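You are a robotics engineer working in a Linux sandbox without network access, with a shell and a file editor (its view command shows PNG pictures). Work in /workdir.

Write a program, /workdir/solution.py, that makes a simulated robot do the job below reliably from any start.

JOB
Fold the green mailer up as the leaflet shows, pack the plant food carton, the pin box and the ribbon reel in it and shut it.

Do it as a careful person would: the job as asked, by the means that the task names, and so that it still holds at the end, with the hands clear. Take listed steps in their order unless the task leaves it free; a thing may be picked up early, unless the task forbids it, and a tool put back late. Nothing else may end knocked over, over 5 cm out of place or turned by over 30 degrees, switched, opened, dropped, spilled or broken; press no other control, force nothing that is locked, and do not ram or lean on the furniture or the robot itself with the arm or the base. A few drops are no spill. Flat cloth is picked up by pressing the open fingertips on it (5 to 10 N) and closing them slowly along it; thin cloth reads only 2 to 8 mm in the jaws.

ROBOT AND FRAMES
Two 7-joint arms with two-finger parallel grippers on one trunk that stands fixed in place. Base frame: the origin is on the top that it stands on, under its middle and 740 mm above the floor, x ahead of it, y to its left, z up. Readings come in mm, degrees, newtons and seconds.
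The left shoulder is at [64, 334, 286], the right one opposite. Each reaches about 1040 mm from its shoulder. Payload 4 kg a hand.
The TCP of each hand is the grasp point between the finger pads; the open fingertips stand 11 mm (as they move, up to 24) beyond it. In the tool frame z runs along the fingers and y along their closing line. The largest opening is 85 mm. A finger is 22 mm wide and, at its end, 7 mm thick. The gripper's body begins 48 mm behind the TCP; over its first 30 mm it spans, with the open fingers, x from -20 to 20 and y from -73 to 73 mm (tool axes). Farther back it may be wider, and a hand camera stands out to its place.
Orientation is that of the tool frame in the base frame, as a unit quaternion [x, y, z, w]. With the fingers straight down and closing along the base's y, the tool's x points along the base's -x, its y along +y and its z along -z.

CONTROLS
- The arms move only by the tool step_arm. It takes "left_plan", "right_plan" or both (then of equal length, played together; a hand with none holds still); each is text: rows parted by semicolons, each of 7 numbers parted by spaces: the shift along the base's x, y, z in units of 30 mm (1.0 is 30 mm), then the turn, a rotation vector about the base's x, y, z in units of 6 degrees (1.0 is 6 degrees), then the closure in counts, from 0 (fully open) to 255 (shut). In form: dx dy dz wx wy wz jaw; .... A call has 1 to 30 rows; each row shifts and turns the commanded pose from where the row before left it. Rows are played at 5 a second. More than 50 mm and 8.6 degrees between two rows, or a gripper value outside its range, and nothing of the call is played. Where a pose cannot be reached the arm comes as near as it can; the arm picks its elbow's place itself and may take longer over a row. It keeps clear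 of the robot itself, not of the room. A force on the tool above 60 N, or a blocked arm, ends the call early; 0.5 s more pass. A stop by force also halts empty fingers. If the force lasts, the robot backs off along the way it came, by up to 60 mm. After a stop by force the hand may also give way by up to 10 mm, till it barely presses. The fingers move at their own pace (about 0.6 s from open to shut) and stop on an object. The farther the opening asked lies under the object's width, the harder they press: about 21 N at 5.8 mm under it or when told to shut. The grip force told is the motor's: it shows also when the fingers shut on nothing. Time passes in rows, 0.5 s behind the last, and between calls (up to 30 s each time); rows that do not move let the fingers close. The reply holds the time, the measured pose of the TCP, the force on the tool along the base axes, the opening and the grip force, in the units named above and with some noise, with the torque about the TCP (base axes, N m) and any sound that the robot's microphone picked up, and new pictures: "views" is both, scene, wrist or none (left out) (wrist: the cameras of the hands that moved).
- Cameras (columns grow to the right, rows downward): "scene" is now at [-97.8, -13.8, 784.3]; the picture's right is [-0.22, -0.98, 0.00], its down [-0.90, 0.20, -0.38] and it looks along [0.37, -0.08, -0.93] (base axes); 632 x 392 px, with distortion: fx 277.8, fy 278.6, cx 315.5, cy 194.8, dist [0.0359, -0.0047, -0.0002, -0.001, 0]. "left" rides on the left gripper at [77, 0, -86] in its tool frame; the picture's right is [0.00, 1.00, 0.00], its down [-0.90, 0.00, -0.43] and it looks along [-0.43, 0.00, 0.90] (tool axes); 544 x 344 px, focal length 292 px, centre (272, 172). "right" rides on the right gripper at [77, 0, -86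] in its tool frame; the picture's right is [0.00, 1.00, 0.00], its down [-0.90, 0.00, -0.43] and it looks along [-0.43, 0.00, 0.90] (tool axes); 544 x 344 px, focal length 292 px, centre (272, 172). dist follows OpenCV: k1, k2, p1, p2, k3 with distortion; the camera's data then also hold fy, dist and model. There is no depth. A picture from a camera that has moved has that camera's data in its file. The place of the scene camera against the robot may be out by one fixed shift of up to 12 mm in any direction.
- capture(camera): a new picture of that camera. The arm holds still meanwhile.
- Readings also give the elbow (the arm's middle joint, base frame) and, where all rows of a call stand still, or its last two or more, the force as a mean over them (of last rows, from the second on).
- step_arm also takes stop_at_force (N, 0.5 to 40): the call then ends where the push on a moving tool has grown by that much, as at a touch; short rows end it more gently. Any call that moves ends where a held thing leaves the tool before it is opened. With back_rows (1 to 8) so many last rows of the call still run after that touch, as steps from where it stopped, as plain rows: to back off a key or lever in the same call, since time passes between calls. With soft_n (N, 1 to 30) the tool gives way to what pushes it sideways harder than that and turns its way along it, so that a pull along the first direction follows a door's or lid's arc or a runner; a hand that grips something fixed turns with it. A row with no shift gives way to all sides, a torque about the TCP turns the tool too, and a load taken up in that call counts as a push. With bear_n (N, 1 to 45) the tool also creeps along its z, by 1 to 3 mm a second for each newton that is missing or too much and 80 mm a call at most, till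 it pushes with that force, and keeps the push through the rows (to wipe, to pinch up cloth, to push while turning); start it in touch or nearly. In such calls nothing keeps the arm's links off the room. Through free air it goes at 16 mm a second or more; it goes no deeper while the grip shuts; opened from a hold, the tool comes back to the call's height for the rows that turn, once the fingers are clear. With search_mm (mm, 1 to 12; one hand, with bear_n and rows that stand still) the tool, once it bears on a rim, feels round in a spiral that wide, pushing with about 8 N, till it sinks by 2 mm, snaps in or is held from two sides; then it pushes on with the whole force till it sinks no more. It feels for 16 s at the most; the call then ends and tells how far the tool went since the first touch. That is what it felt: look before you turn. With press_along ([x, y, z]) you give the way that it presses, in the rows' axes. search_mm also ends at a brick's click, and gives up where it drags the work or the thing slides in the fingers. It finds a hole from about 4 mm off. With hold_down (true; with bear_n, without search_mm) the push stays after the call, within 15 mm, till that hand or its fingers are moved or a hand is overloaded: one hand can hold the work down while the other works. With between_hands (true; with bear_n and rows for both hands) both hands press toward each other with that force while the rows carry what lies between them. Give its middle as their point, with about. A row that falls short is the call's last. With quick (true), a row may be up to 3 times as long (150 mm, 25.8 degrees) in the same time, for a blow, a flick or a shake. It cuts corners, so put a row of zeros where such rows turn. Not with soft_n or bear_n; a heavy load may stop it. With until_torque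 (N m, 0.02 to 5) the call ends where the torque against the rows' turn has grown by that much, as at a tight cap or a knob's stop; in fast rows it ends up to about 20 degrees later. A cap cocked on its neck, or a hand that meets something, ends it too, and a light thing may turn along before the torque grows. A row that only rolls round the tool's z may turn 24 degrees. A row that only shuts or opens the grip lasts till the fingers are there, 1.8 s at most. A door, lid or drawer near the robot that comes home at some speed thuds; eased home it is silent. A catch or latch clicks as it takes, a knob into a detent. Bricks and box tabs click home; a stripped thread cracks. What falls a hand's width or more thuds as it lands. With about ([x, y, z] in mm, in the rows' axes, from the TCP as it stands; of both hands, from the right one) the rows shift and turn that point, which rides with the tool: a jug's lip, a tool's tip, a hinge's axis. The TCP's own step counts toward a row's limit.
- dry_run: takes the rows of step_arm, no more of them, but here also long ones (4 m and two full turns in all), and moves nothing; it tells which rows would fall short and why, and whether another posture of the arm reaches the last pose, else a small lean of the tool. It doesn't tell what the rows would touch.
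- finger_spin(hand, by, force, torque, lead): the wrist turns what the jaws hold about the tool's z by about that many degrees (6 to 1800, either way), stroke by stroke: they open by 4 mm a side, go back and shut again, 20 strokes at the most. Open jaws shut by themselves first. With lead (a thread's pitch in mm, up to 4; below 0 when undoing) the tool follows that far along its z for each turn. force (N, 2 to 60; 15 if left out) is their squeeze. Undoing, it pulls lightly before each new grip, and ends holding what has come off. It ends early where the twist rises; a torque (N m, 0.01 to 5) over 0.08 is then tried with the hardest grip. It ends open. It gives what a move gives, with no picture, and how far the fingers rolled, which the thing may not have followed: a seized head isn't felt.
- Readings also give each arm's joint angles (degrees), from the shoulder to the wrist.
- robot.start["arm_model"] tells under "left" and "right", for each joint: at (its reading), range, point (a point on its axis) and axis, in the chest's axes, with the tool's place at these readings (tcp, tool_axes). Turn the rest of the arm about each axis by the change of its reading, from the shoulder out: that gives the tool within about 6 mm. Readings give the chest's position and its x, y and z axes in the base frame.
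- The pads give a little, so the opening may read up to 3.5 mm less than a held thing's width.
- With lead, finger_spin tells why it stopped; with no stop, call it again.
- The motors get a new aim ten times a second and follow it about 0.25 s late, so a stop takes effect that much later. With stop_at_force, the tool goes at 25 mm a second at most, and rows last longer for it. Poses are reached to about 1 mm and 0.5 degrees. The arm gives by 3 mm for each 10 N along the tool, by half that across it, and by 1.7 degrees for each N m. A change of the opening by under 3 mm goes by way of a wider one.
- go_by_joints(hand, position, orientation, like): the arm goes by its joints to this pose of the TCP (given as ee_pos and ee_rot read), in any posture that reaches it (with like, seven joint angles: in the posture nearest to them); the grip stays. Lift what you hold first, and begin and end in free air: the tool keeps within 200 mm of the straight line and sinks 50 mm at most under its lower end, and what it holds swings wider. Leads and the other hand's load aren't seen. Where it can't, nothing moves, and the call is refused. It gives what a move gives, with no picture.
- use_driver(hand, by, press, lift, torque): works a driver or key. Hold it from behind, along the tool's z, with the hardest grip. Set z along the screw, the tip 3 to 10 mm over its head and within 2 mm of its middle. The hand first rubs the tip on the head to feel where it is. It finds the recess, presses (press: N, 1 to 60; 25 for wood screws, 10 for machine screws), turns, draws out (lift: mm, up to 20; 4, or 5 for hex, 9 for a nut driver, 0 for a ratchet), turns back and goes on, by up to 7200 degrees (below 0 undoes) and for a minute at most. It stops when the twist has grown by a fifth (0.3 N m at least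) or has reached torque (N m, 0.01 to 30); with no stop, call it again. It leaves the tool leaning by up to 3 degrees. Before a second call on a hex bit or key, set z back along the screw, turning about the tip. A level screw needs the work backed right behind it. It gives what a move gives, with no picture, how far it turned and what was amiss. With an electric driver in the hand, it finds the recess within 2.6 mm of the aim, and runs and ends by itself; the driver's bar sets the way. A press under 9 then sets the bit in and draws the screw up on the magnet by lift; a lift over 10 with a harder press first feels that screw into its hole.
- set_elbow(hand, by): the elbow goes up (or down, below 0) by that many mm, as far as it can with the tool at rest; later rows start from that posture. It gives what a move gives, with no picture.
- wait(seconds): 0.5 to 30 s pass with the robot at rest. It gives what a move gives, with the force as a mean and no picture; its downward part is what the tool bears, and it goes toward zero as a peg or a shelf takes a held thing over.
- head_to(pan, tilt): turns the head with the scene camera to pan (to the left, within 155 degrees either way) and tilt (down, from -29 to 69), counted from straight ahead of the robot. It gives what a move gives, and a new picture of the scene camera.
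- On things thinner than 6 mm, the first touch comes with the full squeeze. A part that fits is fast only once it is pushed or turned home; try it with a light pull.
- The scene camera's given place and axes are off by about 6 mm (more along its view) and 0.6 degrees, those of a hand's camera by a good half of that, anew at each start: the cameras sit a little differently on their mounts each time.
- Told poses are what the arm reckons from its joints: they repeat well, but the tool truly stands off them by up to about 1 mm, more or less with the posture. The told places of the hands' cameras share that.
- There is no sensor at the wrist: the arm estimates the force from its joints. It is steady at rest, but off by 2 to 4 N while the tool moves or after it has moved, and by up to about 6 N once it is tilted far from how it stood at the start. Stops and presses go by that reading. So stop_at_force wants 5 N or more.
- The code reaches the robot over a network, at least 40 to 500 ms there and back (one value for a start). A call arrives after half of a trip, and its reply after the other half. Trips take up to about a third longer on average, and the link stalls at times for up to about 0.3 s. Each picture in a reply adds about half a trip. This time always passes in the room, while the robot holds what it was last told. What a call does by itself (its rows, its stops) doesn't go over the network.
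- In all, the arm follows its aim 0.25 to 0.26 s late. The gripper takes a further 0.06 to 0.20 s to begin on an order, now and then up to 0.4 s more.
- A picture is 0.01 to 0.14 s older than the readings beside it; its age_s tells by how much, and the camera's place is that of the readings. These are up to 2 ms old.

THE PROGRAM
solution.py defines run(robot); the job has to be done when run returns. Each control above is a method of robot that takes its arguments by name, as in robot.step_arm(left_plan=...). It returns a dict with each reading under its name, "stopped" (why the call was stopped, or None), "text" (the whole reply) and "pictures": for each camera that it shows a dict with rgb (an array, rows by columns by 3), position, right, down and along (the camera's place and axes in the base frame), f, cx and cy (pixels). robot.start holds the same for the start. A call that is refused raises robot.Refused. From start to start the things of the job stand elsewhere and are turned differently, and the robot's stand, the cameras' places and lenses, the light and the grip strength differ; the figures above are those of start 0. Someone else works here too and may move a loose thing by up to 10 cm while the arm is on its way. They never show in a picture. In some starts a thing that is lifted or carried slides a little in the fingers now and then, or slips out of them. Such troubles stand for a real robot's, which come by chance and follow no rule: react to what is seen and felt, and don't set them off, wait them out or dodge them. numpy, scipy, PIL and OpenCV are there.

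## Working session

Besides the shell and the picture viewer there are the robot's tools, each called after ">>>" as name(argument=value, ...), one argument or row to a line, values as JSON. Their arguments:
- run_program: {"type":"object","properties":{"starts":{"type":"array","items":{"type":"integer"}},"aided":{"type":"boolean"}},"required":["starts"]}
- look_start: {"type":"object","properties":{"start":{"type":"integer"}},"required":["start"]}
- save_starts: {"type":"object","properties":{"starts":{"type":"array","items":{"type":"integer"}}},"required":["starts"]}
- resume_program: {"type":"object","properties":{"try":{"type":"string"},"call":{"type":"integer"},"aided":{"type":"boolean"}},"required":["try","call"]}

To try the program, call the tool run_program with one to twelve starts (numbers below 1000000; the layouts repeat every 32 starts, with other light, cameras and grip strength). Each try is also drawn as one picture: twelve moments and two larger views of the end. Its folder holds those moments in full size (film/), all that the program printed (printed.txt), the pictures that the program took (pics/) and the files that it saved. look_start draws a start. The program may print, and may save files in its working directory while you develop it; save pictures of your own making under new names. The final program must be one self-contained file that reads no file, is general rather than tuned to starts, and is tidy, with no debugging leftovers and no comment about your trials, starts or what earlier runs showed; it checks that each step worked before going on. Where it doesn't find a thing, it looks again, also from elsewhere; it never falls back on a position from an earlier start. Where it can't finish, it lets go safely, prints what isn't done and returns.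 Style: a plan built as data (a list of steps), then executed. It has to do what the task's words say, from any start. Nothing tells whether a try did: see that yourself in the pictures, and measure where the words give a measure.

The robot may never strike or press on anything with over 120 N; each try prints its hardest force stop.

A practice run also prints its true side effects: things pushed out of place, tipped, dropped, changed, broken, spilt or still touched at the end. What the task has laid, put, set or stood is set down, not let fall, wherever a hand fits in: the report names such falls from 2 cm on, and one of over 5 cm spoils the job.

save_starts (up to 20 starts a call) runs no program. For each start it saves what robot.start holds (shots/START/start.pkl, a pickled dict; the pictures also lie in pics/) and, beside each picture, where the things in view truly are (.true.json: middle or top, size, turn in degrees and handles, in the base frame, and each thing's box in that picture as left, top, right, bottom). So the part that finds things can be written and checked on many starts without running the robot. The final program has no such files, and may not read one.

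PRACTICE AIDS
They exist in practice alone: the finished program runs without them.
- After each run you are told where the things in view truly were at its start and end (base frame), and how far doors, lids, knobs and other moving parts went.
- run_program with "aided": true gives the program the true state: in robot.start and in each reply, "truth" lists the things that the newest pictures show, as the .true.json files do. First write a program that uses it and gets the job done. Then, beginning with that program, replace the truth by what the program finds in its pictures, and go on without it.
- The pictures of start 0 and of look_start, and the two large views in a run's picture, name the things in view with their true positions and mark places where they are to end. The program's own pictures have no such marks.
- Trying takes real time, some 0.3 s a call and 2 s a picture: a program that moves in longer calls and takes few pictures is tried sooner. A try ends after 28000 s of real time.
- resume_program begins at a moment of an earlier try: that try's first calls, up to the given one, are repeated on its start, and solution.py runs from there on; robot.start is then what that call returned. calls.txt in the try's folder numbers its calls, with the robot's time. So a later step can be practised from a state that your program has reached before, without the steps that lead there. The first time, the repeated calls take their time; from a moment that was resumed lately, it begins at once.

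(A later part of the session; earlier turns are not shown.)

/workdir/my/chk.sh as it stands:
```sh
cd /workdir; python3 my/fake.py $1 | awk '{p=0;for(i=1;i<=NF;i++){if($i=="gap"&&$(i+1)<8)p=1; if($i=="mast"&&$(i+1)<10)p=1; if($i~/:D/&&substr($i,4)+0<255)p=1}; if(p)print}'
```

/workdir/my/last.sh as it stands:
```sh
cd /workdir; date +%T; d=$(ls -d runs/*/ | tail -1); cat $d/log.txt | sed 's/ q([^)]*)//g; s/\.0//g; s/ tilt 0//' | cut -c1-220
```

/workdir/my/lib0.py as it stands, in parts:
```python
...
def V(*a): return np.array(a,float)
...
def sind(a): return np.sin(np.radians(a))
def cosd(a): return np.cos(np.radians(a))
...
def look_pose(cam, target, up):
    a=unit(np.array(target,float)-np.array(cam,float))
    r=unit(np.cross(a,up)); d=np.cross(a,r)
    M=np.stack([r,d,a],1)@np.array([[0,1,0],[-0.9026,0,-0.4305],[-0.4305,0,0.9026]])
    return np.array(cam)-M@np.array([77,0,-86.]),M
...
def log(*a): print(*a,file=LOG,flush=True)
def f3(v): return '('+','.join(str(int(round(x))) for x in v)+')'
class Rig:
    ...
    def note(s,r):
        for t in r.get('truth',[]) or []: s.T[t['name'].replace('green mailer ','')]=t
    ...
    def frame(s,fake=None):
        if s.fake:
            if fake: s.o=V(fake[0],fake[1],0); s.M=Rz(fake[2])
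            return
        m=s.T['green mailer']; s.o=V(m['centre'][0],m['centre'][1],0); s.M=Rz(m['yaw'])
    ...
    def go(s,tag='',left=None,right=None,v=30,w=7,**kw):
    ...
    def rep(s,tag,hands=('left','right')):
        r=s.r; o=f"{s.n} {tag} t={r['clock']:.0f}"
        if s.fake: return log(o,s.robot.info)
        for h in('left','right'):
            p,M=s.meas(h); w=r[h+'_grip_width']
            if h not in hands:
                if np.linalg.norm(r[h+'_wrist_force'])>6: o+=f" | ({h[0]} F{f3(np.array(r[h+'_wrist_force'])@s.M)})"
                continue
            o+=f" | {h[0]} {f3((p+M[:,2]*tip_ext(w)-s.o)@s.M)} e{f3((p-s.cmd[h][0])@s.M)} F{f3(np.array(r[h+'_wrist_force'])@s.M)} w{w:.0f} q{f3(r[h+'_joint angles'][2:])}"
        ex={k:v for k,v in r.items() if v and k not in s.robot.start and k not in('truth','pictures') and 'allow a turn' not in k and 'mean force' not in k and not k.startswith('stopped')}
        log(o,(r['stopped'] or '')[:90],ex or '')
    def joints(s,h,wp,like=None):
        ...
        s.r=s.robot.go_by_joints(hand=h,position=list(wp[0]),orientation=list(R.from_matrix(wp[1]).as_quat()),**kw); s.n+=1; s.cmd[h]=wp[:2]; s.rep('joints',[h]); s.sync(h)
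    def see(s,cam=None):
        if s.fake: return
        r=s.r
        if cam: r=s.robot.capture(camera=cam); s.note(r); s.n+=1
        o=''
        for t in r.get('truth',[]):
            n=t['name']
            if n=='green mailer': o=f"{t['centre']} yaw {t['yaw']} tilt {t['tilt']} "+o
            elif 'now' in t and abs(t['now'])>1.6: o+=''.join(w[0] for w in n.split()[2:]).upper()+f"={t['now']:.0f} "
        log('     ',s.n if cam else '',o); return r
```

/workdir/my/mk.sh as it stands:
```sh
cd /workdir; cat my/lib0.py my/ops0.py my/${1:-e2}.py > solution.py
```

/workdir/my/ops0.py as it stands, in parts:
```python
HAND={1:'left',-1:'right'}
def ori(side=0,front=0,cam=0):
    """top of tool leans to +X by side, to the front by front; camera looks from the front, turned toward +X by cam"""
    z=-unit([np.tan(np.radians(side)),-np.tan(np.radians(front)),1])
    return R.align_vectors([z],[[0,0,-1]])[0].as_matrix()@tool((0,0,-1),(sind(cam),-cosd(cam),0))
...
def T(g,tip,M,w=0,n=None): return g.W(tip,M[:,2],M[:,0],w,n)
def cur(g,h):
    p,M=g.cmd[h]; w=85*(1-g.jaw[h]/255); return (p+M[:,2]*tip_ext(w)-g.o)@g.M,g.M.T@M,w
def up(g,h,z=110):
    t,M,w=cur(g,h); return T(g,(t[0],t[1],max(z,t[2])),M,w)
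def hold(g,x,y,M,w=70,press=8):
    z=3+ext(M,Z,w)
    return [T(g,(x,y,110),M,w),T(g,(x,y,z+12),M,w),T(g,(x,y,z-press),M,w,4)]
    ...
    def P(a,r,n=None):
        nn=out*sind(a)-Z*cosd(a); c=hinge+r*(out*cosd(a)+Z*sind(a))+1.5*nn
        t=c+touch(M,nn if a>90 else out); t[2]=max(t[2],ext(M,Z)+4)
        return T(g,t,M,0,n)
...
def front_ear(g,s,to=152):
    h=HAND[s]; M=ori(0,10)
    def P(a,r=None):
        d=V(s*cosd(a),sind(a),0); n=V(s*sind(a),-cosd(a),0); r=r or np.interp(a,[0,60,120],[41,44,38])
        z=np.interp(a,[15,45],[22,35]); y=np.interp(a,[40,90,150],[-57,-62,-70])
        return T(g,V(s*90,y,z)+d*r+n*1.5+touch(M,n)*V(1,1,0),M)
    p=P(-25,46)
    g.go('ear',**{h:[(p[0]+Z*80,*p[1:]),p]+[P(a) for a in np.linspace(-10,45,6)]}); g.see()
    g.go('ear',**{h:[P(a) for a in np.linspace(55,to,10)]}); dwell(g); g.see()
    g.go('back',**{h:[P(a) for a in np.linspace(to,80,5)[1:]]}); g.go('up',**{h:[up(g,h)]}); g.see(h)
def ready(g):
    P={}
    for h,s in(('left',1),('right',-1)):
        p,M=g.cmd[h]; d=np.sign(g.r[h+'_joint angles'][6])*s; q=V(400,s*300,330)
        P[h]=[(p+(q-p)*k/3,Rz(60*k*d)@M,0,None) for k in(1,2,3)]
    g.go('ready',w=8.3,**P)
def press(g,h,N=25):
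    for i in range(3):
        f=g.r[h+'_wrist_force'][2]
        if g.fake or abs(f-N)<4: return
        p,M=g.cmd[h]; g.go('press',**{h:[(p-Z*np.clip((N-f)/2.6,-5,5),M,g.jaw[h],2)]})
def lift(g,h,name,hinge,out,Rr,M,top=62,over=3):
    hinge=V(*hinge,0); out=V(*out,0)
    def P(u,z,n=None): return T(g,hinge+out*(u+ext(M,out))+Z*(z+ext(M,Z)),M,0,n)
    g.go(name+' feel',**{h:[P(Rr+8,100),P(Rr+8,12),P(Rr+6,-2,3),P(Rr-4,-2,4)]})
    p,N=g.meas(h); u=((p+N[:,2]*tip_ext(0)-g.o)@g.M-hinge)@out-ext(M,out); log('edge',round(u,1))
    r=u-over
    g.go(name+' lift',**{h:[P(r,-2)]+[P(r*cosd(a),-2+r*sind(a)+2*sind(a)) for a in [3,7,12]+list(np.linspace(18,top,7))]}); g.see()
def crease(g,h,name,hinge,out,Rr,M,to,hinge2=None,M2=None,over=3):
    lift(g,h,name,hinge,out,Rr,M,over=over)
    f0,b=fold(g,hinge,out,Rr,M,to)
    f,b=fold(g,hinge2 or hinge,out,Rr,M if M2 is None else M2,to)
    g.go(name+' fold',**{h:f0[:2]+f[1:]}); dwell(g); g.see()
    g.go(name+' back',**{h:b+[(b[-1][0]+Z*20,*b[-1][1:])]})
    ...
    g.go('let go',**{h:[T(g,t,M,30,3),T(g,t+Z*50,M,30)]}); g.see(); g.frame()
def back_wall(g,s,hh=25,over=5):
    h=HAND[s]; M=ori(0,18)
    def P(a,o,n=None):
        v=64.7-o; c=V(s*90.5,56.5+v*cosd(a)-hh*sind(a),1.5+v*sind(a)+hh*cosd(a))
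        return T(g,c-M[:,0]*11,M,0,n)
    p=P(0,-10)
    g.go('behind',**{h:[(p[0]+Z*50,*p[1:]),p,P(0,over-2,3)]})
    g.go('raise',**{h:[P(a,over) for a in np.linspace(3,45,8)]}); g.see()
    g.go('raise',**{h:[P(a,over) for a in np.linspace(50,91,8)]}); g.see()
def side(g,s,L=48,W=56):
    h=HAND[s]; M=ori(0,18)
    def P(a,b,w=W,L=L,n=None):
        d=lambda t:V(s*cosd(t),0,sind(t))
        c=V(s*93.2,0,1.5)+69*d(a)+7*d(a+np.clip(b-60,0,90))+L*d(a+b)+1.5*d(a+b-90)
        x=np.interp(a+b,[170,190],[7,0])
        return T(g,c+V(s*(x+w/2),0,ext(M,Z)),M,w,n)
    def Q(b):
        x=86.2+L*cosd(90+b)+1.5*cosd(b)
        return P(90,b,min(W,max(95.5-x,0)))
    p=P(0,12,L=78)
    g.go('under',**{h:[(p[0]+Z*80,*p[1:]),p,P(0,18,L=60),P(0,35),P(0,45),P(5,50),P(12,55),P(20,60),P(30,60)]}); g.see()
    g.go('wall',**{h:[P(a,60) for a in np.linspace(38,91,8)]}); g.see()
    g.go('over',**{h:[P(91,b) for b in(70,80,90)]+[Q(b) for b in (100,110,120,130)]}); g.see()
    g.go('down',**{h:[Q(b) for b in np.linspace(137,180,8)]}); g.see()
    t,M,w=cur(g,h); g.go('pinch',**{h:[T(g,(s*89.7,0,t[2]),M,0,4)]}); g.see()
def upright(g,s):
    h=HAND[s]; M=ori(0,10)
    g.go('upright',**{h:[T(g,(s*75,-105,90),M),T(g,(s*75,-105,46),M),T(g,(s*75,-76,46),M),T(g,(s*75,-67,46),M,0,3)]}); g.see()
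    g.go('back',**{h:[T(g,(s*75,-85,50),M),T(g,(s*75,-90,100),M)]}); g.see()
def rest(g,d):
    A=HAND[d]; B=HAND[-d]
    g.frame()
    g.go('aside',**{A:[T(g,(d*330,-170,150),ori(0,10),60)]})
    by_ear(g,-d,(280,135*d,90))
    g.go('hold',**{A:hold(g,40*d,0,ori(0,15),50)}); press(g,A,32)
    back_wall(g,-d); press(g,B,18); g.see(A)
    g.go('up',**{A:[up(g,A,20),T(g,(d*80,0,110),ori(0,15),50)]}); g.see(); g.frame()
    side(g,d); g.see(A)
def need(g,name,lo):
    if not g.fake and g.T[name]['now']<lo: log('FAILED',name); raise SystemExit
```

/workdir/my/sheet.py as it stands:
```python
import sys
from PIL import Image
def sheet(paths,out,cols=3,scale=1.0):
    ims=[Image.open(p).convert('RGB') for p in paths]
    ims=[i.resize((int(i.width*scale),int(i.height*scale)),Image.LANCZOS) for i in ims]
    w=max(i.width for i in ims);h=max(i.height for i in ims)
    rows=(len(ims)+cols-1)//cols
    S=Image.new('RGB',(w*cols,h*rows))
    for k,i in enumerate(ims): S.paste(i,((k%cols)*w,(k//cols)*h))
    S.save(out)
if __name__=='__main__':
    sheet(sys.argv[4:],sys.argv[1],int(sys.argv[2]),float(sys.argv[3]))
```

>>> resume_program(
  try="runs/018_start27",
  call=27,
  aided=true,
)

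```text
start 27: the program ran to its end; ended at 170 s after 54 calls; force stops 0; side effects: sample box left front ear is still touched; picture: runs/020_start27/film.png
truly, at the start (base frame, mm): green mailer middle [252.0, -53.0, 2.0], turned 93.0 degrees; plant food carton middle [298.0, -399.0, 8.0], turned 116.0 degrees; green mailer inside top [248.0, -53.0, 3.0], turned 93.0 degrees; pin box middle [242.0, 330.0, 8.0], turned 108.0 degrees; ribbon reel middle [133.0, 195.0, 8.0], turned 179.0 degrees; green mailer right front ear middle [337.0, 66.0, 2.0], turned to -0.0 degrees (shut 90.0, open 0.0); green mailer right inner wall middle [243.0, 150.0, 2.0], turned to 0.0 degrees (shut 90.0, open 0.0); green mailer right wall top middle [245.0, 113.0, 2.0], turned to 0.0 degrees (shut 90.0, open 0.0); green mailer right outer wall middle [247.0, 75.0, 2.0], turned to -0.0 degrees (shut 90.0, open 0.0); green mailer front wall middle [343.0, -49.0, 2.0], turned to 0.0 degrees (shut 90.0, open 0.0); green mailer left front ear middle [347.0, -164.0, 2.0], turned to -0.0 degrees (shut 90.0, open 0.0); green mailer left inner wall middle [261.0, -256.0, 2.0], turned to 0.0 degrees (shut 90.0, open 0.0); green mailer right back ear middle [158.0, 58.0, 2.0], turned to 0.0 degrees (shut 90.0, open 0.0); green mailer left wall top middle [260.0, -218.0, 2.0], turned to 0.0 degrees (shut 90.0, open 0.0); green mailer left outer wall middle [258.0, -181.0, 2.0], turned to -0.0 degrees (shut 90.0, open 0.0); green mailer back wall middle [161.0, -57.0, 2.0], turned to -0.0 degrees (shut 90.0, open 0.0)
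truly, at the end (base frame, mm): green mailer middle [332.0, -91.0, 23.0], turned 83.0 degrees; plant food carton middle [290.0, -550.0, 8.0], turned 106.0 degrees; pin box middle [242.0, 330.0, 8.0], turned 108.0 degrees; ribbon reel middle [120.0, 196.0, 8.0], turned -177.0 degrees; green mailer left outer wall middle [317.0, -218.0, 24.0], turned to 0.1 degrees (shut 90.0, open 0.0); green mailer left wall top middle [313.0, -256.0, 24.0], turned to 0.7 degrees (shut 90.0, open 0.0); green mailer left front ear middle [348.0, -195.0, 76.0], turned to 62.2 degrees (shut 90.0, open 0.0); green mailer left inner wall middle [303.0, -288.0, 38.0], turned to 26.5 degrees (shut 90.0, open 0.0); green mailer left back ear middle [238.0, -170.0, 28.0], turned to 90.7 degrees (shut 90.0, open 0.0); green mailer right back ear middle [258.0, 8.0, 28.0], turned to 88.9 degrees (shut 90.0, open 0.0); green mailer back wall middle [246.0, -81.0, 3.0], turned to 24.6 degrees (shut 90.0, open 0.0); green mailer lid middle [157.0, -71.0, 6.0], turned to -0.2 degrees (shut 90.0, open 0.0); green mailer front wall middle [381.0, -97.0, 79.0], turned to 72.0 degrees (shut 90.0, open 0.0); green mailer right outer wall middle [346.0, 36.0, 24.0], turned to 0.8 degrees (shut 90.0, open 0.0); green mailer right lid wing middle [169.0, 36.0, 6.0], turned to 0.0 degrees (shut 90.0, open 0.0); green mailer right front ear middle [395.0, 18.0, 78.0], turned to -1.3 degrees (shut 90.0, open 0.0)
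truly, parts that move: green mailer right front ear turns from 90 (shut) to 0 (open) degrees: -0 at the start, -1.4 to -0 on the way, -1.3 at the end; green mailer right inner wall turns from 90 (shut) to 0 (open) degrees: 0 at the start, 0 to 54.7 on the way, 23.1 at the end; green mailer right wall top turns from 90 (shut) to 0 (open) degrees: 0 at the start, -0.1 to 15.4 on the way, 1.2 at the end; green mailer right outer wall turns from 90 (shut) to 0 (open) degrees: -0 at the start, -0 to 0.9 on the way, 0.8 at the end; green mailer front wall turns from 90 (shut) to 0 (open) degrees: 0 at the start, 0 to 85.5 on the way, 72 at the end; green mailer left front ear turns from 90 (shut) to 0 (open) degrees: -0 at the start, -0.8 to 157.7 on the way, 62.2 at the end; green mailer left inner wall turns from 90 (shut) to 0 (open) degrees: 0 at the start, 0 to 61 on the way, 26.5 at the end; green mailer right back ear turns from 90 (shut) to 0 (open) degrees: 0 at the start, 0 to 156.8 on the way, 88.9 at the end
```

```bash
cd /workdir; sh my/last.sh | grep -v -e ' up\*\? t=' -e ' back t=' -e aside
```

```text
16:05:43
      1 [211, -8, 2] yaw 92 LFE=90 FW=65 
2 inner feel t=62 | (l F(1,3,30)) | r (-242,0,3) e(-4,-1,1) F(-12,-3,7) w0  
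edge 66.4
3 inner lift t=65 | (l F(1,3,30)) | r (-199,-1,65) e(-2,-1,2) F(-7,-2,8) w0  
       [211, -8, 2] yaw 92 LIW=61 LWT=7 FW=65 LFE=90 
5 bear feel t=69 | (l F(1,4,30)) | r (-147,75,5) e(-5,0,1) F(-12,-3,7) w0  
edge 51.3
6 bear lift t=72 | (l F(1,4,30)) | r (-121,74,49) e(-3,-1,1) F(-8,-2,8) w0  
       [211, -8, 2] yaw 92 LBE=58 LIW=27 LFE=90 FW=65 
7 bear fold t=76 | (l F(1,4,31)) | r (-62,77,19) e(-1,-1,0) F(-1,-1,2) w0  
       [211, -8, 2] yaw 92 LBE=160 LFE=90 FW=65 
      12 [211, -8, 2] yaw 92 LBE=91 LFE=90 LIW=27 FW=65 
14 hold t=90 | r (-66,31,3) e(0,-1,6) F(-3,0,19) w63  
15 press t=90 | r (-66,31,2) e(1,-1,11) F(-4,2,33) w64  
      16 [211, -8, 2] yaw 92 LBE=91 LFE=90 FW=65 LIW=27 
17 ear t=94 | l (128,-38,36) e(0,1,1) F(-1,0,1) w0 | (r F(-5,2,33))  
       [210, -8, 2] yaw 92 LBE=91 LFE=90 FW=55 LIW=27 
18 ear t=96 | l (62,-44,36) e(1,0,1) F(0,2,1) w0 | (r F(-5,2,34))  
       [210, -8, 2] yaw 92 LBE=91 FW=55 LFE=90 LIW=27 
      22 [210, -8, 2] yaw 92 LBE=91 LFE=90 FW=55 LIW=27 
23 upright t=105 | l (76,-76,66) e(1,-9,20) F(8,-7,50) w0 | (r F(-4,2,33))  
       [210, -8, 2] yaw 92 LBE=91 LFE=90 FW=81 LIW=27 
       [210, -8, 2] yaw 92 LBE=91 LFE=90 FW=72 LIW=27 
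25 inner feel t=110 | l (241,0,3) e(4,0,1) F(10,-2,0) w0 | (r F(-4,2,33))  
edge 65.9
26 inner lift t=113 | l (197,0,64) e(1,0,1) F(2,0,1) w0 | (r F(-4,2,34))  
       [210, -8, 2] yaw 92 RIW=55 LBE=91 LFE=90 RWT=15 FW=72 LIW=27 
28 bear feel t=117 | l (146,76,5) e(4,1,1) F(10,-1,1) w0 | (r F(-3,2,32))  
edge 50.3
29 bear lift t=120 | l (120,75,49) e(1,0,2) F(1,-2,4) w0 | (r F(-3,2,32))  
       [210, -8, 2] yaw 93 RBE=59 LBE=91 LFE=90 RIW=23 FW=72 LIW=27 
30 bear fold t=124 | l (61,77,20) e(0,0,1) F(0,2,1) w0 | (r F(-4,2,31))  
       [209, -9, 2] yaw 93 RBE=157 LBE=91 LFE=90 FW=72 LIW=27 
      35 [209, -9, 2] yaw 93 RBE=89 LFE=90 LBE=91 RIW=23 FW=72 
37 pinch t=138 | l (91,92,27) e(0,0,1) F(-1,0,1) w3  
38 carry t=141 | l (91,92,26) e(0,0,0) F(-2,1,2) w3  
       [280, -134, 2] yaw 90 RBE=90 RIW=23 FW=72 LBE=91 LFE=90 
39 let go t=143 | l (91,91,77) e(0,0,1) F(0,0,1) w30  
       [280, -134, 2] yaw 90 RBE=89 RIW=23 LFE=90 FW=72 LBE=91 
40 hold t=147 | r (-40,0,5) e(0,0,7) F(-2,2,20) w52  
41 press t=148 | r (-40,0,5) e(1,1,11) F(-2,3,32) w53  
42 behind t=150 | l (90,128,31) e(-1,-1,1) F(-2,1,0) w0 | (r F(-1,3,32))  
43 raise t=152 | l (91,95,67) e(0,3,2) F(-1,6,3) w0 | (r F(-1,3,32))  
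       [287, -134, 2] yaw 90 RBE=90 LFE=89 FW=71 LBE=91 BW=20 
44 raise t=154 | l (88,38,71) e(-2,-3,7) F(0,0,14) w0 | (r F(-1,3,32))  
       [288, -134, 2] yaw 90 RBE=93 LBE=91 LFE=89 BW=66 FW=71 
45 press t=155 | l (88,37,71) e(-3,-4,8) F(-1,-2,16) w0 | (r F(-1,3,32))  
      46 [288, -134, 2] yaw 90 RBE=94 LBE=91 LFE=89 BW=67 FW=71 
       [294, -136, 2] yaw 89 RBE=94 LBE=91 LFE=89 BW=60 
49 under t=161 | r (-195,1,91) e(1,1,0) F(-1,-2,0) w56  
       [334, -98, 27] yaw 83 tilt 26 LIW=26 RBE=89 BW=26 FW=70 LBE=91 LFE=89 
50 wall t=164 | r (-85,1,104) e(0,1,-1) F(-1,-1,0) w56  
       [334, -98, 27] yaw 83 tilt 26 LFE=89 RBE=89 BW=26 LIW=26 LBE=91 FW=70 
51 over t=166 | r (-72,1,45) e(0,1,-1) F(-2,0,0) w47  
       [335, -98, 25] yaw 83 tilt 24 LFE=87 LBE=91 RBE=89 LIW=26 BW=26 FW=71 
52 down t=168 | r (-91,1,25) e(0,1,-1) F(0,-2,1) w10  
       [333, -94, 26] yaw 83 tilt 25 LFE=68 LIW=26 LBE=91 RBE=89 BW=26 FW=71 
53 pinch t=169 | r (-90,1,25) e(0,1,-1) F(-1,-1,2) w0  
       [332, -91, 23] yaw 83 tilt 22 LFE=62 LIW=26 LBE=91 RBE=89 BW=25 FW=72 
      54 [332, -91, 23] yaw 83 tilt 22 LFE=62 LIW=26 LBE=91 RBE=89 BW=25 FW=72 
```

```bash
cd /workdir
python3 - <<'E'
s=open('my/lib0.py').read()
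a=s.index("    def see(s,cam=None):")
s=s[:a]+'''    def delta(s,r):
        o=''; P=s.__dict__.setdefault('P',{})
        for t in r.get('truth',[]):
            n=t['name']
            if n=='green mailer': k='@'; v=V(*t['centre'],t['yaw'],t['tilt'])
            elif 'now' in t: k=''.join(w[0] for w in n.split()[2:]).upper(); v=V(t['now'])
            else: continue
            if np.abs(v-P.get(k,0)).max()>1.4: o+=f" {k}={f3(v)[1:-1]}"; P[k]=v
        return o
    def see(s,cam=None):
        if s.fake or not cam: return
        r=s.robot.capture(camera=cam); s.note(r); s.n+=1; log(s.n,'see',s.delta(r)); return r
'''
s=s.replace("log(o,(r['stopped'] or '')[:90],ex or '')","log(o,'>',s.delta(r),(r['stopped'] or '')[:90],ex or '')")
open('my/lib0.py','w').write(s)
E
python3 my/sheet.py my/a.png 2 1.0 $(ls runs/020_start27/pics/*_right.png | tail -2) $(ls runs/020_start27/film/*.png | tail -4 | head -2); grep -n . runs/020_start27/calls.txt | sed -n '42,44p;65,67p'
```

```text
42:42 90.5 s step_arm
43:43 90.6 s capture
44:44 93.6 s step_arm
65:65 140.6 s step_arm
66:66 143.1 s step_arm
67:67 146.7 s step_arm
```

View /workdir/my/a.png

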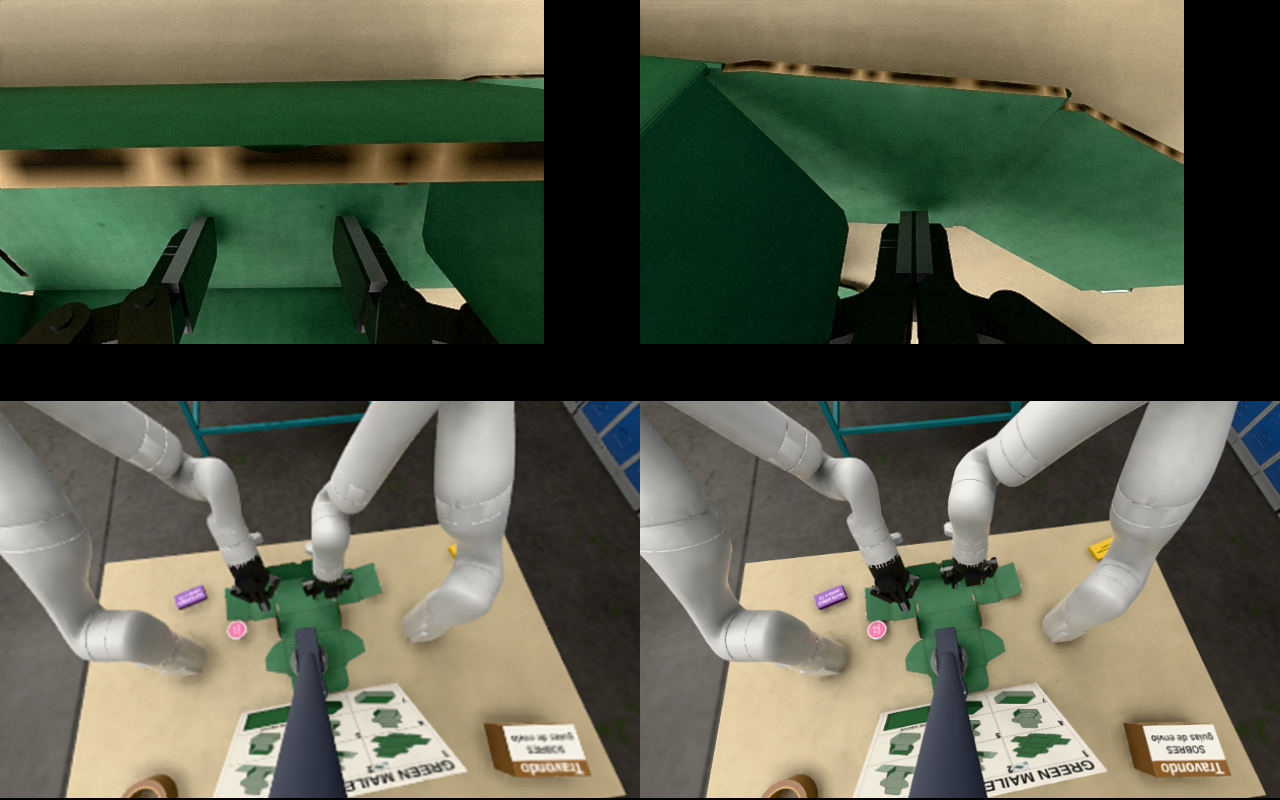

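```bash
cd /workdir; python3 - <<'E'
s=open('my/ops0.py').read()
s=s.replace("    p=P(-25,46)\n","    p=T(g,(s*131,-112,22),M)\n").replace("T(g,(s*75,-105,90),M),T(g,(s*75,-105,46),M)","T(g,(s*75,-122,100),M),T(g,(s*75,-122,44),M)")
a=s.index("def back_wall("); b=s.index("def side(")
s=s[:a]+'''def back_wall(g,s,hh=17,over=6):
    h=HAND[s]
    def P(a,o,n=None):
        M=ori(0,np.interp(a,[0,60],[3,18])); k=np.interp(a,[30,80],[hh,25])
        v=65-o; c=V(s*90.5,56.5+v*cosd(a)-k*sind(a),1.5+v*sind(a)+k*cosd(a))
        return T(g,c-M[:,0]*11,M,0,n)
    p=P(0,-10)
    g.go('behind',**{h:[(p[0]+Z*55,*p[1:]),p,P(0,over-2,3)]})
    for a0 in(0,15,30,45,60,75): g.go(f'raise {a0+15}',**{h:[P(a0+a,over) for a in (5,10,15)]})
'''+s[b:]
s=s.replace("back_wall(g,-d); press(g,B,18); g.see(A)","g.frame(); back_wall(g,-d); press(g,B,18); need(g,'back wall',80)").replace("g.go('up',**{h:[up(g,h)]}); g.see(h)\ndef ready","g.go('up',**{h:[up(g,h)]})\ndef ready")
open('my/ops0.py','w').write(s)
E
cat > my/e3.py <<'E'
def run(robot):
    d=-1; g=Rig(robot); g.see('scene'); g.frame((211,-8,92))
    if g.fake: ready(g)
    for s in(-d,):
        g.frame(); h=HAND[s]; o=HAND[-s]; g.see(h)
        front_ear(g,s,158); upright(g,s)
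        lift(g,h,'inner',(s*169.2,0),(s,0),66,ori(0,22),70,over=4)
        t,M,w=cur(g,h); g.go('up',**{h:[T(g,t+V(s*6,0,10),M),T(g,t+V(s*10,0,40),M)]})
        crease(g,h,'bear',(s*90,75),(s,0),50,ori(0,30),162,(s*90,68),ori(s*8,30),over=4)
        g.go('up',**{o:[up(g,o)]}); g.see('scene')
    rest(g,d)
E
sh my/mk.sh e3; sh my/chk.sh 27
```

```text
(no output)
```

>>> resume_program(
  try="runs/020_start27",
  call=43,
  aided=true,
)

```text
start 27: the program ran to its end; ended at 160 s after 35 calls; force stops 0; side effects: sample box left front ear is still touched; picture: runs/021_start27/film.png
truly, at the start (base frame, mm): green mailer middle [252.0, -53.0, 2.0], turned 93.0 degrees; plant food carton middle [298.0, -399.0, 8.0], turned 116.0 degrees; green mailer inside top [248.0, -53.0, 3.0], turned 93.0 degrees; pin box middle [242.0, 330.0, 8.0], turned 108.0 degrees; ribbon reel middle [133.0, 195.0, 8.0], turned 179.0 degrees; green mailer right front ear middle [337.0, 66.0, 2.0], turned to -0.0 degrees (shut 90.0, open 0.0); green mailer right inner wall middle [243.0, 150.0, 2.0], turned to 0.0 degrees (shut 90.0, open 0.0); green mailer right wall top middle [245.0, 113.0, 2.0], turned to 0.0 degrees (shut 90.0, open 0.0); green mailer right outer wall middle [247.0, 75.0, 2.0], turned to -0.0 degrees (shut 90.0, open 0.0); green mailer front wall middle [343.0, -49.0, 2.0], turned to 0.0 degrees (shut 90.0, open 0.0); green mailer left front ear middle [347.0, -164.0, 2.0], turned to -0.0 degrees (shut 90.0, open 0.0); green mailer left inner wall middle [261.0, -256.0, 2.0], turned to 0.0 degrees (shut 90.0, open 0.0); green mailer right back ear middle [158.0, 58.0, 2.0], turned to 0.0 degrees (shut 90.0, open 0.0); green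 mailer left wall top middle [260.0, -218.0, 2.0], turned to 0.0 degrees (shut 90.0, open 0.0); green mailer left outer wall middle [258.0, -181.0, 2.0], turned to -0.0 degrees (shut 90.0, open 0.0); green mailer back wall middle [161.0, -57.0, 2.0], turned to -0.0 degrees (shut 90.0, open 0.0)
truly, at the end (base frame, mm): green mailer middle [299.0, -133.0, 2.0], turned 88.0 degrees; plant food carton middle [290.0, -550.0, 8.0], turned 106.0 degrees; green mailer inside top [295.0, -133.0, 3.0], turned 88.0 degrees; pin box middle [242.0, 330.0, 8.0], turned 108.0 degrees; ribbon reel middle [125.0, 196.0, 8.0], turned -177.0 degrees; green mailer right back ear middle [214.0, -38.0, 27.0], turned to 85.5 degrees (shut 90.0, open 0.0); green mailer left front ear middle [325.0, -224.0, 34.0], turned to 90.5 degrees (shut 90.0, open 0.0); green mailer front wall middle [354.0, -136.0, 36.0], turned to 92.4 degrees (shut 90.0, open 0.0); green mailer right front ear middle [333.0, -44.0, 34.0], turned to 88.6 degrees (shut 90.0, open 0.0); green mailer left back ear middle [206.0, -219.0, 27.0], turned to 90.9 degrees (shut 90.0, open 0.0); green mailer back wall middle [208.0, -129.0, 2.0], turned to 0.0 degrees (shut 90.0, open 0.0); green mailer right outer wall middle [305.0, -5.0, 2.0], turned to -0.0 degrees (shut 90.0, open 0.0); green mailer left outer wall middle [294.0, -261.0, 2.0], turned to 0.8 degrees (shut 90.0, open 0.0); green mailer right wall top middle [307.0, 32.0, 2.0], turned to -0.0 degrees (shut 90.0, open 0.0); green mailer left wall top middle [292.0, -299.0, 2.0], turned to -0.1 degrees (shut 90.0, open 0.0); green mailer right inner wall middle [308.0, 66.0, 18.0], turned to 27.6 degrees (shut 90.0, open 0.0)
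truly, parts that move: green mailer right front ear turns from 90 (shut) to 0 (open) degrees: -0 at the start, -0.8 to 156.3 on the way, 88.6 at the end; green mailer right inner wall turns from 90 (shut) to 0 (open) degrees: 0 at the start, 0 to 62.7 on the way, 27.6 at the end; green mailer right wall top turns from 90 (shut) to 0 (open) degrees: 0 at the start, 0 to 5.6 on the way, -0 at the end; green mailer right outer wall turns from 90 (shut) to 0 (open) degrees: -0 at the start, -0.1 to 0.1 on the way, -0 at the end; green mailer front wall turns from 90 (shut) to 0 (open) degrees: 0 at the start, 0 to 92.4 on the way, 92.4 at the end; green mailer left front ear turns from 90 (shut) to 0 (open) degrees: -0 at the start, -0 to 90.8 on the way, 90.5 at the end; green mailer left inner wall turns from 90 (shut) to 0 (open) degrees: 0 at the start, 0 to 61 on the way, 26.5 at the end; green mailer right back ear turns from 90 (shut) to 0 (open) degrees: 0 at the start, 0 to 160.3 on the way, 85.5 at the end
```

```bash
cd /workdir; sh my/last.sh
```

```text
16:09:32
1 see  @=211,-8,2,92,0 LBE=91 LFE=90 FW=65 LIW=27
2 see 
3 ear t=94 | l (129,-38,34) e(1,0,-1) F(-2,0,-1) w0 | (r F(-4,2,33)) >  RFE=49 FW=85  
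4 ear t=96 | l (61,-44,35) e(0,0,0) F(-2,1,1) w0 | (r F(-4,2,33)) >  RFE=156 FW=65  
6 back t=101 | l (105,-30,35) e(0,0,0) F(-1,1,0) w0 | (r F(-4,2,33)) >  RFE=90  
7 up t=102 | l (105,-29,110) e(0,0,0) F(-1,0,1) w0 | (r F(-4,2,33)) >   
8 upright t=105 | l (75,-68,46) e(0,-1,0) F(-1,0,1) w0 | (r F(-4,2,34)) >  FW=92  
9 back t=106 | l (76,-90,100) e(1,0,0) F(0,1,2) w0 | (r F(-4,2,34)) >  FW=79  
10 inner feel t=110 | l (241,0,3) e(4,0,1) F(8,-1,6) w0 | (r F(-3,2,32)) >   
edge 66.1
11 inner lift t=113 | l (199,1,65) e(2,1,3) F(3,1,9) w0 | (r F(-3,2,32)) >  RIW=63 RWT=6  
12 up t=114 | l (206,-1,103) e(0,0,1) F(-1,1,1) w0 | (r F(-3,2,32)) >  RIW=28 RWT=0  
13 bear feel t=117 | l (147,76,5) e(5,1,1) F(11,-2,3) w0 | (r F(-3,2,32)) >   
edge 51.1
14 bear lift t=120 | l (121,76,49) e(3,1,2) F(3,1,9) w0 | (r F(-3,2,32)) >  RBE=60  
15 bear fold t=124 | l (61,78,19) e(0,0,-1) F(0,2,3) w0 | (r F(-3,2,32)) >  RBE=160  
17 bear back t=130 | l (104,70,97) e(0,0,0) F(-1,2,0) w0 | (r F(-3,2,32)) >  RBE=91  
19 up* t=132 | r (-65,32,111) e(0,0,1) F(-1,-1,0) w0 >   
20 see 
21 aside t=135 | r (-329,-169,151) e(1,1,1) F(0,0,0) w60 >   
22 pinch t=139 | l (92,92,26) e(0,-1,0) F(0,-1,0) w3 >  RBE=90  
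23 carry t=142 | l (92,92,26) e(0,0,0) F(-2,0,1) w3 >  @=279,-133,2,90,0  
24 let go t=144 | l (91,92,76) e(0,0,0) F(0,0,1) w30 >   
25 hold t=148 | r (-40,-1,11) e(1,-1,13) F(0,2,34) w52 >  @=291,-135,2,91,0 FW=92  
26 behind t=150 | l (91,130,19) e(0,1,0) F(0,6,1) w0 | (r F(0,2,33)) >  @=293,-135,2,91,0 RBE=96  
27 raise 15 t=151 | l (92,122,34) e(1,2,-1) F(2,5,-1) w0 | (r F(0,1,32)) >  @=296,-134,3,89,1 RBE=99 BW=7  
28 raise 30 t=152 | l (91,110,47) e(0,0,0) F(-1,2,4) w0 | (r F(1,1,31)) >  @=299,-133,2,88,0 RBE=94 BW=1  
29 raise 45 t=153 | l (92,97,60) e(1,2,1) F(-1,5,0) w0 | (r F(2,1,31)) >  RBE=91 BW=9 L=-3  
30 raise 60 t=154 | l (91,78,67) e(0,0,0) F(-1,1,1) w0 | (r F(1,1,31)) >  RBE=88 BW=0  
31 raise 75 t=156 | l (91,58,68) e(1,0,0) F(-2,1,2) w0 | (r F(1,1,31)) >   
32 raise 90 t=157 | l (91,41,64) e(0,-1,0) F(0,0,1) w0 | (r F(1,1,31)) >   
33 press t=158 | l (91,41,59) e(1,-1,0) F(-2,1,2) w0 | (r F(1,1,31)) >   
34 press t=159 | l (91,42,54) e(1,0,0) F(-3,0,1) w0 | (r F(1,1,31)) >   
35 press t=160 | l (91,42,48) e(1,0,-1) F(-2,1,0) w0 | (r F(1,1,31)) >  RBE=86  
FAILED back wall
```

```bash
cd /workdir
sed -i 's/hold(g,40\*d,0,ori(0,15),50)/hold(g,23*d,0,ori(0,12),50)/' my/ops0.py
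cat > my/e3.py <<'E'
def run(robot):
    d=-1; g=Rig(robot); g.see('scene'); g.frame((280,-135,90)); A=HAND[d]; B=HAND[-d]
    if g.fake: ready(g); g.go(left=[T(g,(91,92,76),ori(0,25))])
    g.go('hold',**{A:hold(g,23*d,0,ori(0,12),50)}); press(g,A,32)
    g.frame(); back_wall(g,-d); press(g,B,18); need(g,'back wall',80)
    g.go('up',**{A:[up(g,A,20),T(g,(d*45,0,50),ori(0,15),50),T(g,(d*60,0,90),ori(0,15),50)]}); g.frame()
    side(g,d); g.see(A)
E
sh my/mk.sh e3; sh my/chk.sh 27; sed -n 67p runs/021_start27/calls.txt
```

```text
11 up t=27 r:D341 q5 12 q6 31-47 q7 20 gap 6 mast 160 leaf 9
67 143.9 s step_arm
```

>>> resume_program(
  try="runs/021_start27",
  call=67,
  aided=true,
)

```text
start 27: the program ran to its end; ended at 161 s after 13 calls; force stops 1, the hardest at 60 N; side effects: sample box is still touched; picture: runs/022_start27/film.png
truly, at the start (base frame, mm): green mailer middle [252.0, -53.0, 2.0], turned 93.0 degrees; plant food carton middle [298.0, -399.0, 8.0], turned 116.0 degrees; green mailer inside top [248.0, -53.0, 3.0], turned 93.0 degrees; pin box middle [242.0, 330.0, 8.0], turned 108.0 degrees; ribbon reel middle [133.0, 195.0, 8.0], turned 179.0 degrees; green mailer right front ear middle [337.0, 66.0, 2.0], turned to -0.0 degrees (shut 90.0, open 0.0); green mailer right inner wall middle [243.0, 150.0, 2.0], turned to 0.0 degrees (shut 90.0, open 0.0); green mailer right wall top middle [245.0, 113.0, 2.0], turned to 0.0 degrees (shut 90.0, open 0.0); green mailer right outer wall middle [247.0, 75.0, 2.0], turned to -0.0 degrees (shut 90.0, open 0.0); green mailer front wall middle [343.0, -49.0, 2.0], turned to 0.0 degrees (shut 90.0, open 0.0); green mailer left front ear middle [347.0, -164.0,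 2.0], turned to -0.0 degrees (shut 90.0, open 0.0); green mailer left inner wall middle [261.0, -256.0, 2.0], turned to 0.0 degrees (shut 90.0, open 0.0); green mailer right back ear middle [158.0, 58.0, 2.0], turned to 0.0 degrees (shut 90.0, open 0.0); green mailer left wall top middle [260.0, -218.0, 2.0], turned to 0.0 degrees (shut 90.0, open 0.0); green mailer left outer wall middle [258.0, -181.0, 2.0], turned to -0.0 degrees (shut 90.0, open 0.0); green mailer back wall middle [161.0, -57.0, 2.0], turned to -0.0 degrees (shut 90.0, open 0.0)
truly, at the end (base frame, mm): green mailer middle [286.0, -133.0, 2.0], turned 87.0 degrees; plant food carton middle [290.0, -550.0, 8.0], turned 106.0 degrees; green mailer inside top [282.0, -133.0, 3.0], turned 87.0 degrees; pin box middle [242.0, 330.0, 8.0], turned 108.0 degrees; ribbon reel middle [125.0, 196.0, 8.0], turned -177.0 degrees; green mailer right back ear middle [202.0, -36.0, 27.0], turned to 86.0 degrees (shut 90.0, open 0.0); green mailer front wall middle [349.0, -136.0, 35.0], turned to 79.0 degrees (shut 90.0, open 0.0); green mailer left front ear middle [319.0, -225.0, 39.0], turned to 89.8 degrees (shut 90.0, open 0.0); green mailer right front ear middle [329.0, -45.0, 39.0], turned to 88.5 degrees (shut 90.0, open 0.0); green mailer right outer wall middle [294.0, -5.0, 2.0], turned to 0.0 degrees (shut 90.0, open 0.0); green mailer back wall middle [195.0, -127.0, 2.0], turned to 0.4 degrees (shut 90.0, open 0.0); green mailer left outer wall middle [278.0, -261.0, 2.0], turned to 0.0 degrees (shut 90.0, open 0.0); green mailer left back ear middle [191.0, -217.0, 27.0], turned to 90.9 degrees (shut 90.0, open 0.0); green mailer right wall top middle [296.0, 33.0, 2.0], turned to -0.1 degrees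 (shut 90.0, open 0.0); green mailer right inner wall middle [298.0, 66.0, 17.0], turned to 27.3 degrees (shut 90.0, open 0.0); green mailer left wall top middle [276.0, -298.0, 2.0], turned to -0.1 degrees (shut 90.0, open 0.0)
truly, parts that move: green mailer right front ear turns from 90 (shut) to 0 (open) degrees: -0 at the start, -0.7 to 156.3 on the way, 88.5 at the end; green mailer right inner wall turns from 90 (shut) to 0 (open) degrees: 0 at the start, 0 to 62.7 on the way, 27.3 at the end; green mailer right wall top turns from 90 (shut) to 0 (open) degrees: 0 at the start, -0.1 to 5.6 on the way, -0.1 at the end; green mailer right outer wall turns from 90 (shut) to 0 (open) degrees: -0 at the start, -0.1 to 0.4 on the way, 0 at the end; green mailer front wall turns from 90 (shut) to 0 (open) degrees: 0 at the start, 0 to 92.3 on the way, 79 at the end; green mailer left front ear turns from 90 (shut) to 0 (open) degrees: -0 at the start, -0 to 89.9 on the way, 89.8 at the end; green mailer left inner wall turns from 90 (shut) to 0 (open) degrees: 0 at the start, 0 to 26.7 on the way, 26.5 at the end; green mailer right back ear turns from 90 (shut) to 0 (open) degrees: 0 at the start, 0 to 160.3 on the way, 86 at the end
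```

```bash
cd /workdir; sh my/last.sh
```

```text
16:14:04
1 see  @=280,-133,2,90,0 RBE=90 RFE=89 RIW=28 FW=79 LFE=90 LIW=26
2 hold t=148 | r (-22,0,4) e(0,0,6) F(-1,1,19) w52 >  LBE=91  
3 press t=149 | r (-22,0,4) e(0,0,11) F(-1,4,33) w53 >   
4 behind t=152 | l (91,132,19) e(1,3,0) F(-1,7,2) w0 | (r F(-1,3,32)) >   
5 raise 15 t=153 | l (92,129,23) e(1,10,-11) F(-1,0,3) w0 >  @=283,-133,2,88,0 RBE=92 stopped in row 3 (right hand): the force on the tool passed its limit at 60 N (the reading {'stops so far': '1, the hardest at 60 N'}
6 raise 30 t=154 | l (91,110,48) e(0,0,0) F(-1,1,1) w0 >  @=286,-133,2,87,0 RBE=88  {'stops so far': '1, the hardest at 60 N'}
7 raise 45 t=155 | l (90,95,60) e(0,0,0) F(-2,0,1) w0 >   {'stops so far': '1, the hardest at 60 N'}
8 raise 60 t=156 | l (90,78,67) e(0,0,0) F(-1,0,-1) w0 >   {'stops so far': '1, the hardest at 60 N'}
9 raise 75 t=157 | l (91,59,68) e(0,0,0) F(-2,0,0) w0 >   {'stops so far': '1, the hardest at 60 N'}
10 raise 90 t=158 | l (90,42,64) e(-1,0,0) F(-3,0,0) w0 >   {'stops so far': '1, the hardest at 60 N'}
11 press t=159 | l (90,42,59) e(-1,0,0) F(-2,2,2) w0 >   {'stops so far': '1, the hardest at 60 N'}
12 press t=160 | l (90,42,54) e(0,0,0) F(-2,2,0) w0 >   {'stops so far': '1, the hardest at 60 N'}
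13 press t=161 | l (90,42,49) e(0,0,0) F(-1,1,0) w0 >  RBE=86  {'stops so far': '1, the hardest at 60 N'}
FAILED back wall
```

```bash
cd /workdir; cat > my/e3.py <<'E'
def run(robot):
    d=-1; g=Rig(robot); g.see('scene'); g.frame((280,-135,90))
    p,M=look_pose((230,-70,230),(30,-90,0),(1,0,0)); g.go(left=[up(g,'left',150),(p,M,0,None)]); g.see('left')
E
sh my/mk.sh e3
```

```text
(no output)
```

>>> resume_program(
  try="runs/021_start27",
  call=67,
  aided=true,
)

```text
start 27: the program ran to its end; ended at 146 s after 3 calls; force stops 0; side effects: none; picture: runs/023_start27/film.png
truly, at the start (base frame, mm): green mailer middle [252.0, -53.0, 2.0], turned 93.0 degrees; plant food carton middle [298.0, -399.0, 8.0], turned 116.0 degrees; green mailer inside top [248.0, -53.0, 3.0], turned 93.0 degrees; pin box middle [242.0, 330.0, 8.0], turned 108.0 degrees; ribbon reel middle [133.0, 195.0, 8.0], turned 179.0 degrees; green mailer right front ear middle [337.0, 66.0, 2.0], turned to -0.0 degrees (shut 90.0, open 0.0); green mailer right inner wall middle [243.0, 150.0, 2.0], turned to 0.0 degrees (shut 90.0, open 0.0); green mailer right wall top middle [245.0, 113.0, 2.0], turned to 0.0 degrees (shut 90.0, open 0.0); green mailer right outer wall middle [247.0, 75.0, 2.0], turned to -0.0 degrees (shut 90.0, open 0.0); green mailer front wall middle [343.0, -49.0, 2.0], turned to 0.0 degrees (shut 90.0, open 0.0); green mailer left front ear middle [347.0, -164.0, 2.0], turned to -0.0 degrees (shut 90.0, open 0.0); green mailer left inner wall middle [261.0, -256.0, 2.0], turned to 0.0 degrees (shut 90.0, open 0.0); green mailer right back ear middle [158.0, 58.0, 2.0], turned to 0.0 degrees (shut 90.0, open 0.0); green mailer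 left wall top middle [260.0, -218.0, 2.0], turned to 0.0 degrees (shut 90.0, open 0.0); green mailer left outer wall middle [258.0, -181.0, 2.0], turned to -0.0 degrees (shut 90.0, open 0.0); green mailer back wall middle [161.0, -57.0, 2.0], turned to -0.0 degrees (shut 90.0, open 0.0)
truly, at the end (base frame, mm): green mailer middle [280.0, -133.0, 2.0], turned 90.0 degrees; plant food carton middle [290.0, -550.0, 8.0], turned 106.0 degrees; green mailer inside top [276.0, -133.0, 3.0], turned 90.0 degrees; pin box middle [242.0, 330.0, 8.0], turned 108.0 degrees; ribbon reel middle [125.0, 196.0, 8.0], turned -177.0 degrees; green mailer right back ear middle [190.0, -43.0, 27.0], turned to 90.1 degrees (shut 90.0, open 0.0); green mailer right lid wing middle [99.0, -25.0, 2.0], turned to 0.1 degrees (shut 90.0, open 0.0); green mailer lid middle [99.0, -133.0, 2.0], turned to 0.2 degrees (shut 90.0, open 0.0); green mailer back wall middle [189.0, -133.0, 2.0], turned to -0.1 degrees (shut 90.0, open 0.0); green mailer left front ear middle [318.0, -223.0, 39.0], turned to 89.8 degrees (shut 90.0, open 0.0); green mailer left inner wall middle [279.0, -333.0, 17.0], turned to 26.5 degrees (shut 90.0, open 0.0); green mailer left wall top middle [280.0, -299.0, 2.0], turned to -0.1 degrees (shut 90.0, open 0.0); green mailer left back ear middle [190.0, -223.0, 27.0], turned to 90.9 degrees (shut 90.0, open 0.0); green mailer tuck flap middle [14.0, -133.0, 2.0], turned to -0.0 degrees (shut 90.0, open 0.0); green mailer left outer wall middle [280.0, -261.0, 2.0], turned to 0.2 degrees (shut 90.0, open 0.0); green mailer right outer wall middle [280.0, -5.0, 2.0], turned to 0.1 degrees (shut 90.0, open 0.0)
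truly, parts that move: green mailer right front ear turns from 90 (shut) to 0 (open) degrees: -0 at the start, -0 to -0 on the way, -0 at the end; green mailer right inner wall turns from 90 (shut) to 0 (open) degrees: 0 at the start, 0 to 27.6 on the way, 27.6 at the end; green mailer right wall top turns from 90 (shut) to 0 (open) degrees: 0 at the start, 0 to 0 on the way, -0 at the end; green mailer right outer wall turns from 90 (shut) to 0 (open) degrees: -0 at the start, -0 to 0.1 on the way, 0.1 at the end; green mailer front wall turns from 90 (shut) to 0 (open) degrees: 0 at the start, 0 to 79.2 on the way, 79.2 at the end; green mailer left front ear turns from 90 (shut) to 0 (open) degrees: -0 at the start, -0 to 89.8 on the way, 89.8 at the end; green mailer left inner wall turns from 90 (shut) to 0 (open) degrees: 0 at the start, 0 to 26.5 on the way, 26.5 at the end; green mailer right back ear turns from 90 (shut) to 0 (open) degrees: 0 at the start, 0 to 90.1 on the way, 90.1 at the end
```

```bash
cd /workdir; sh my/last.sh; grep stopped runs/022_start27/log.txt | cut -c100-600; python3 my/sheet.py my/a.png 2 1.2 $(ls runs/023_start27/pics/*.png | tail -2)
```

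```text
16:14:48
1 see  @=280,-133,2,90,0 RBE=90 RIW=28 FW=79 LFE=90 LIW=26 LBE=91
2  t=146 | l (57,150,157) e(0,0,0) F(-2,0,0) w85 >   
3 see 
RBE=92 stopped in row 3 (right hand): the force on the tool passed its limit at 60 N (the reading {'stops so far': '1, the hardest at 60 N'}
```

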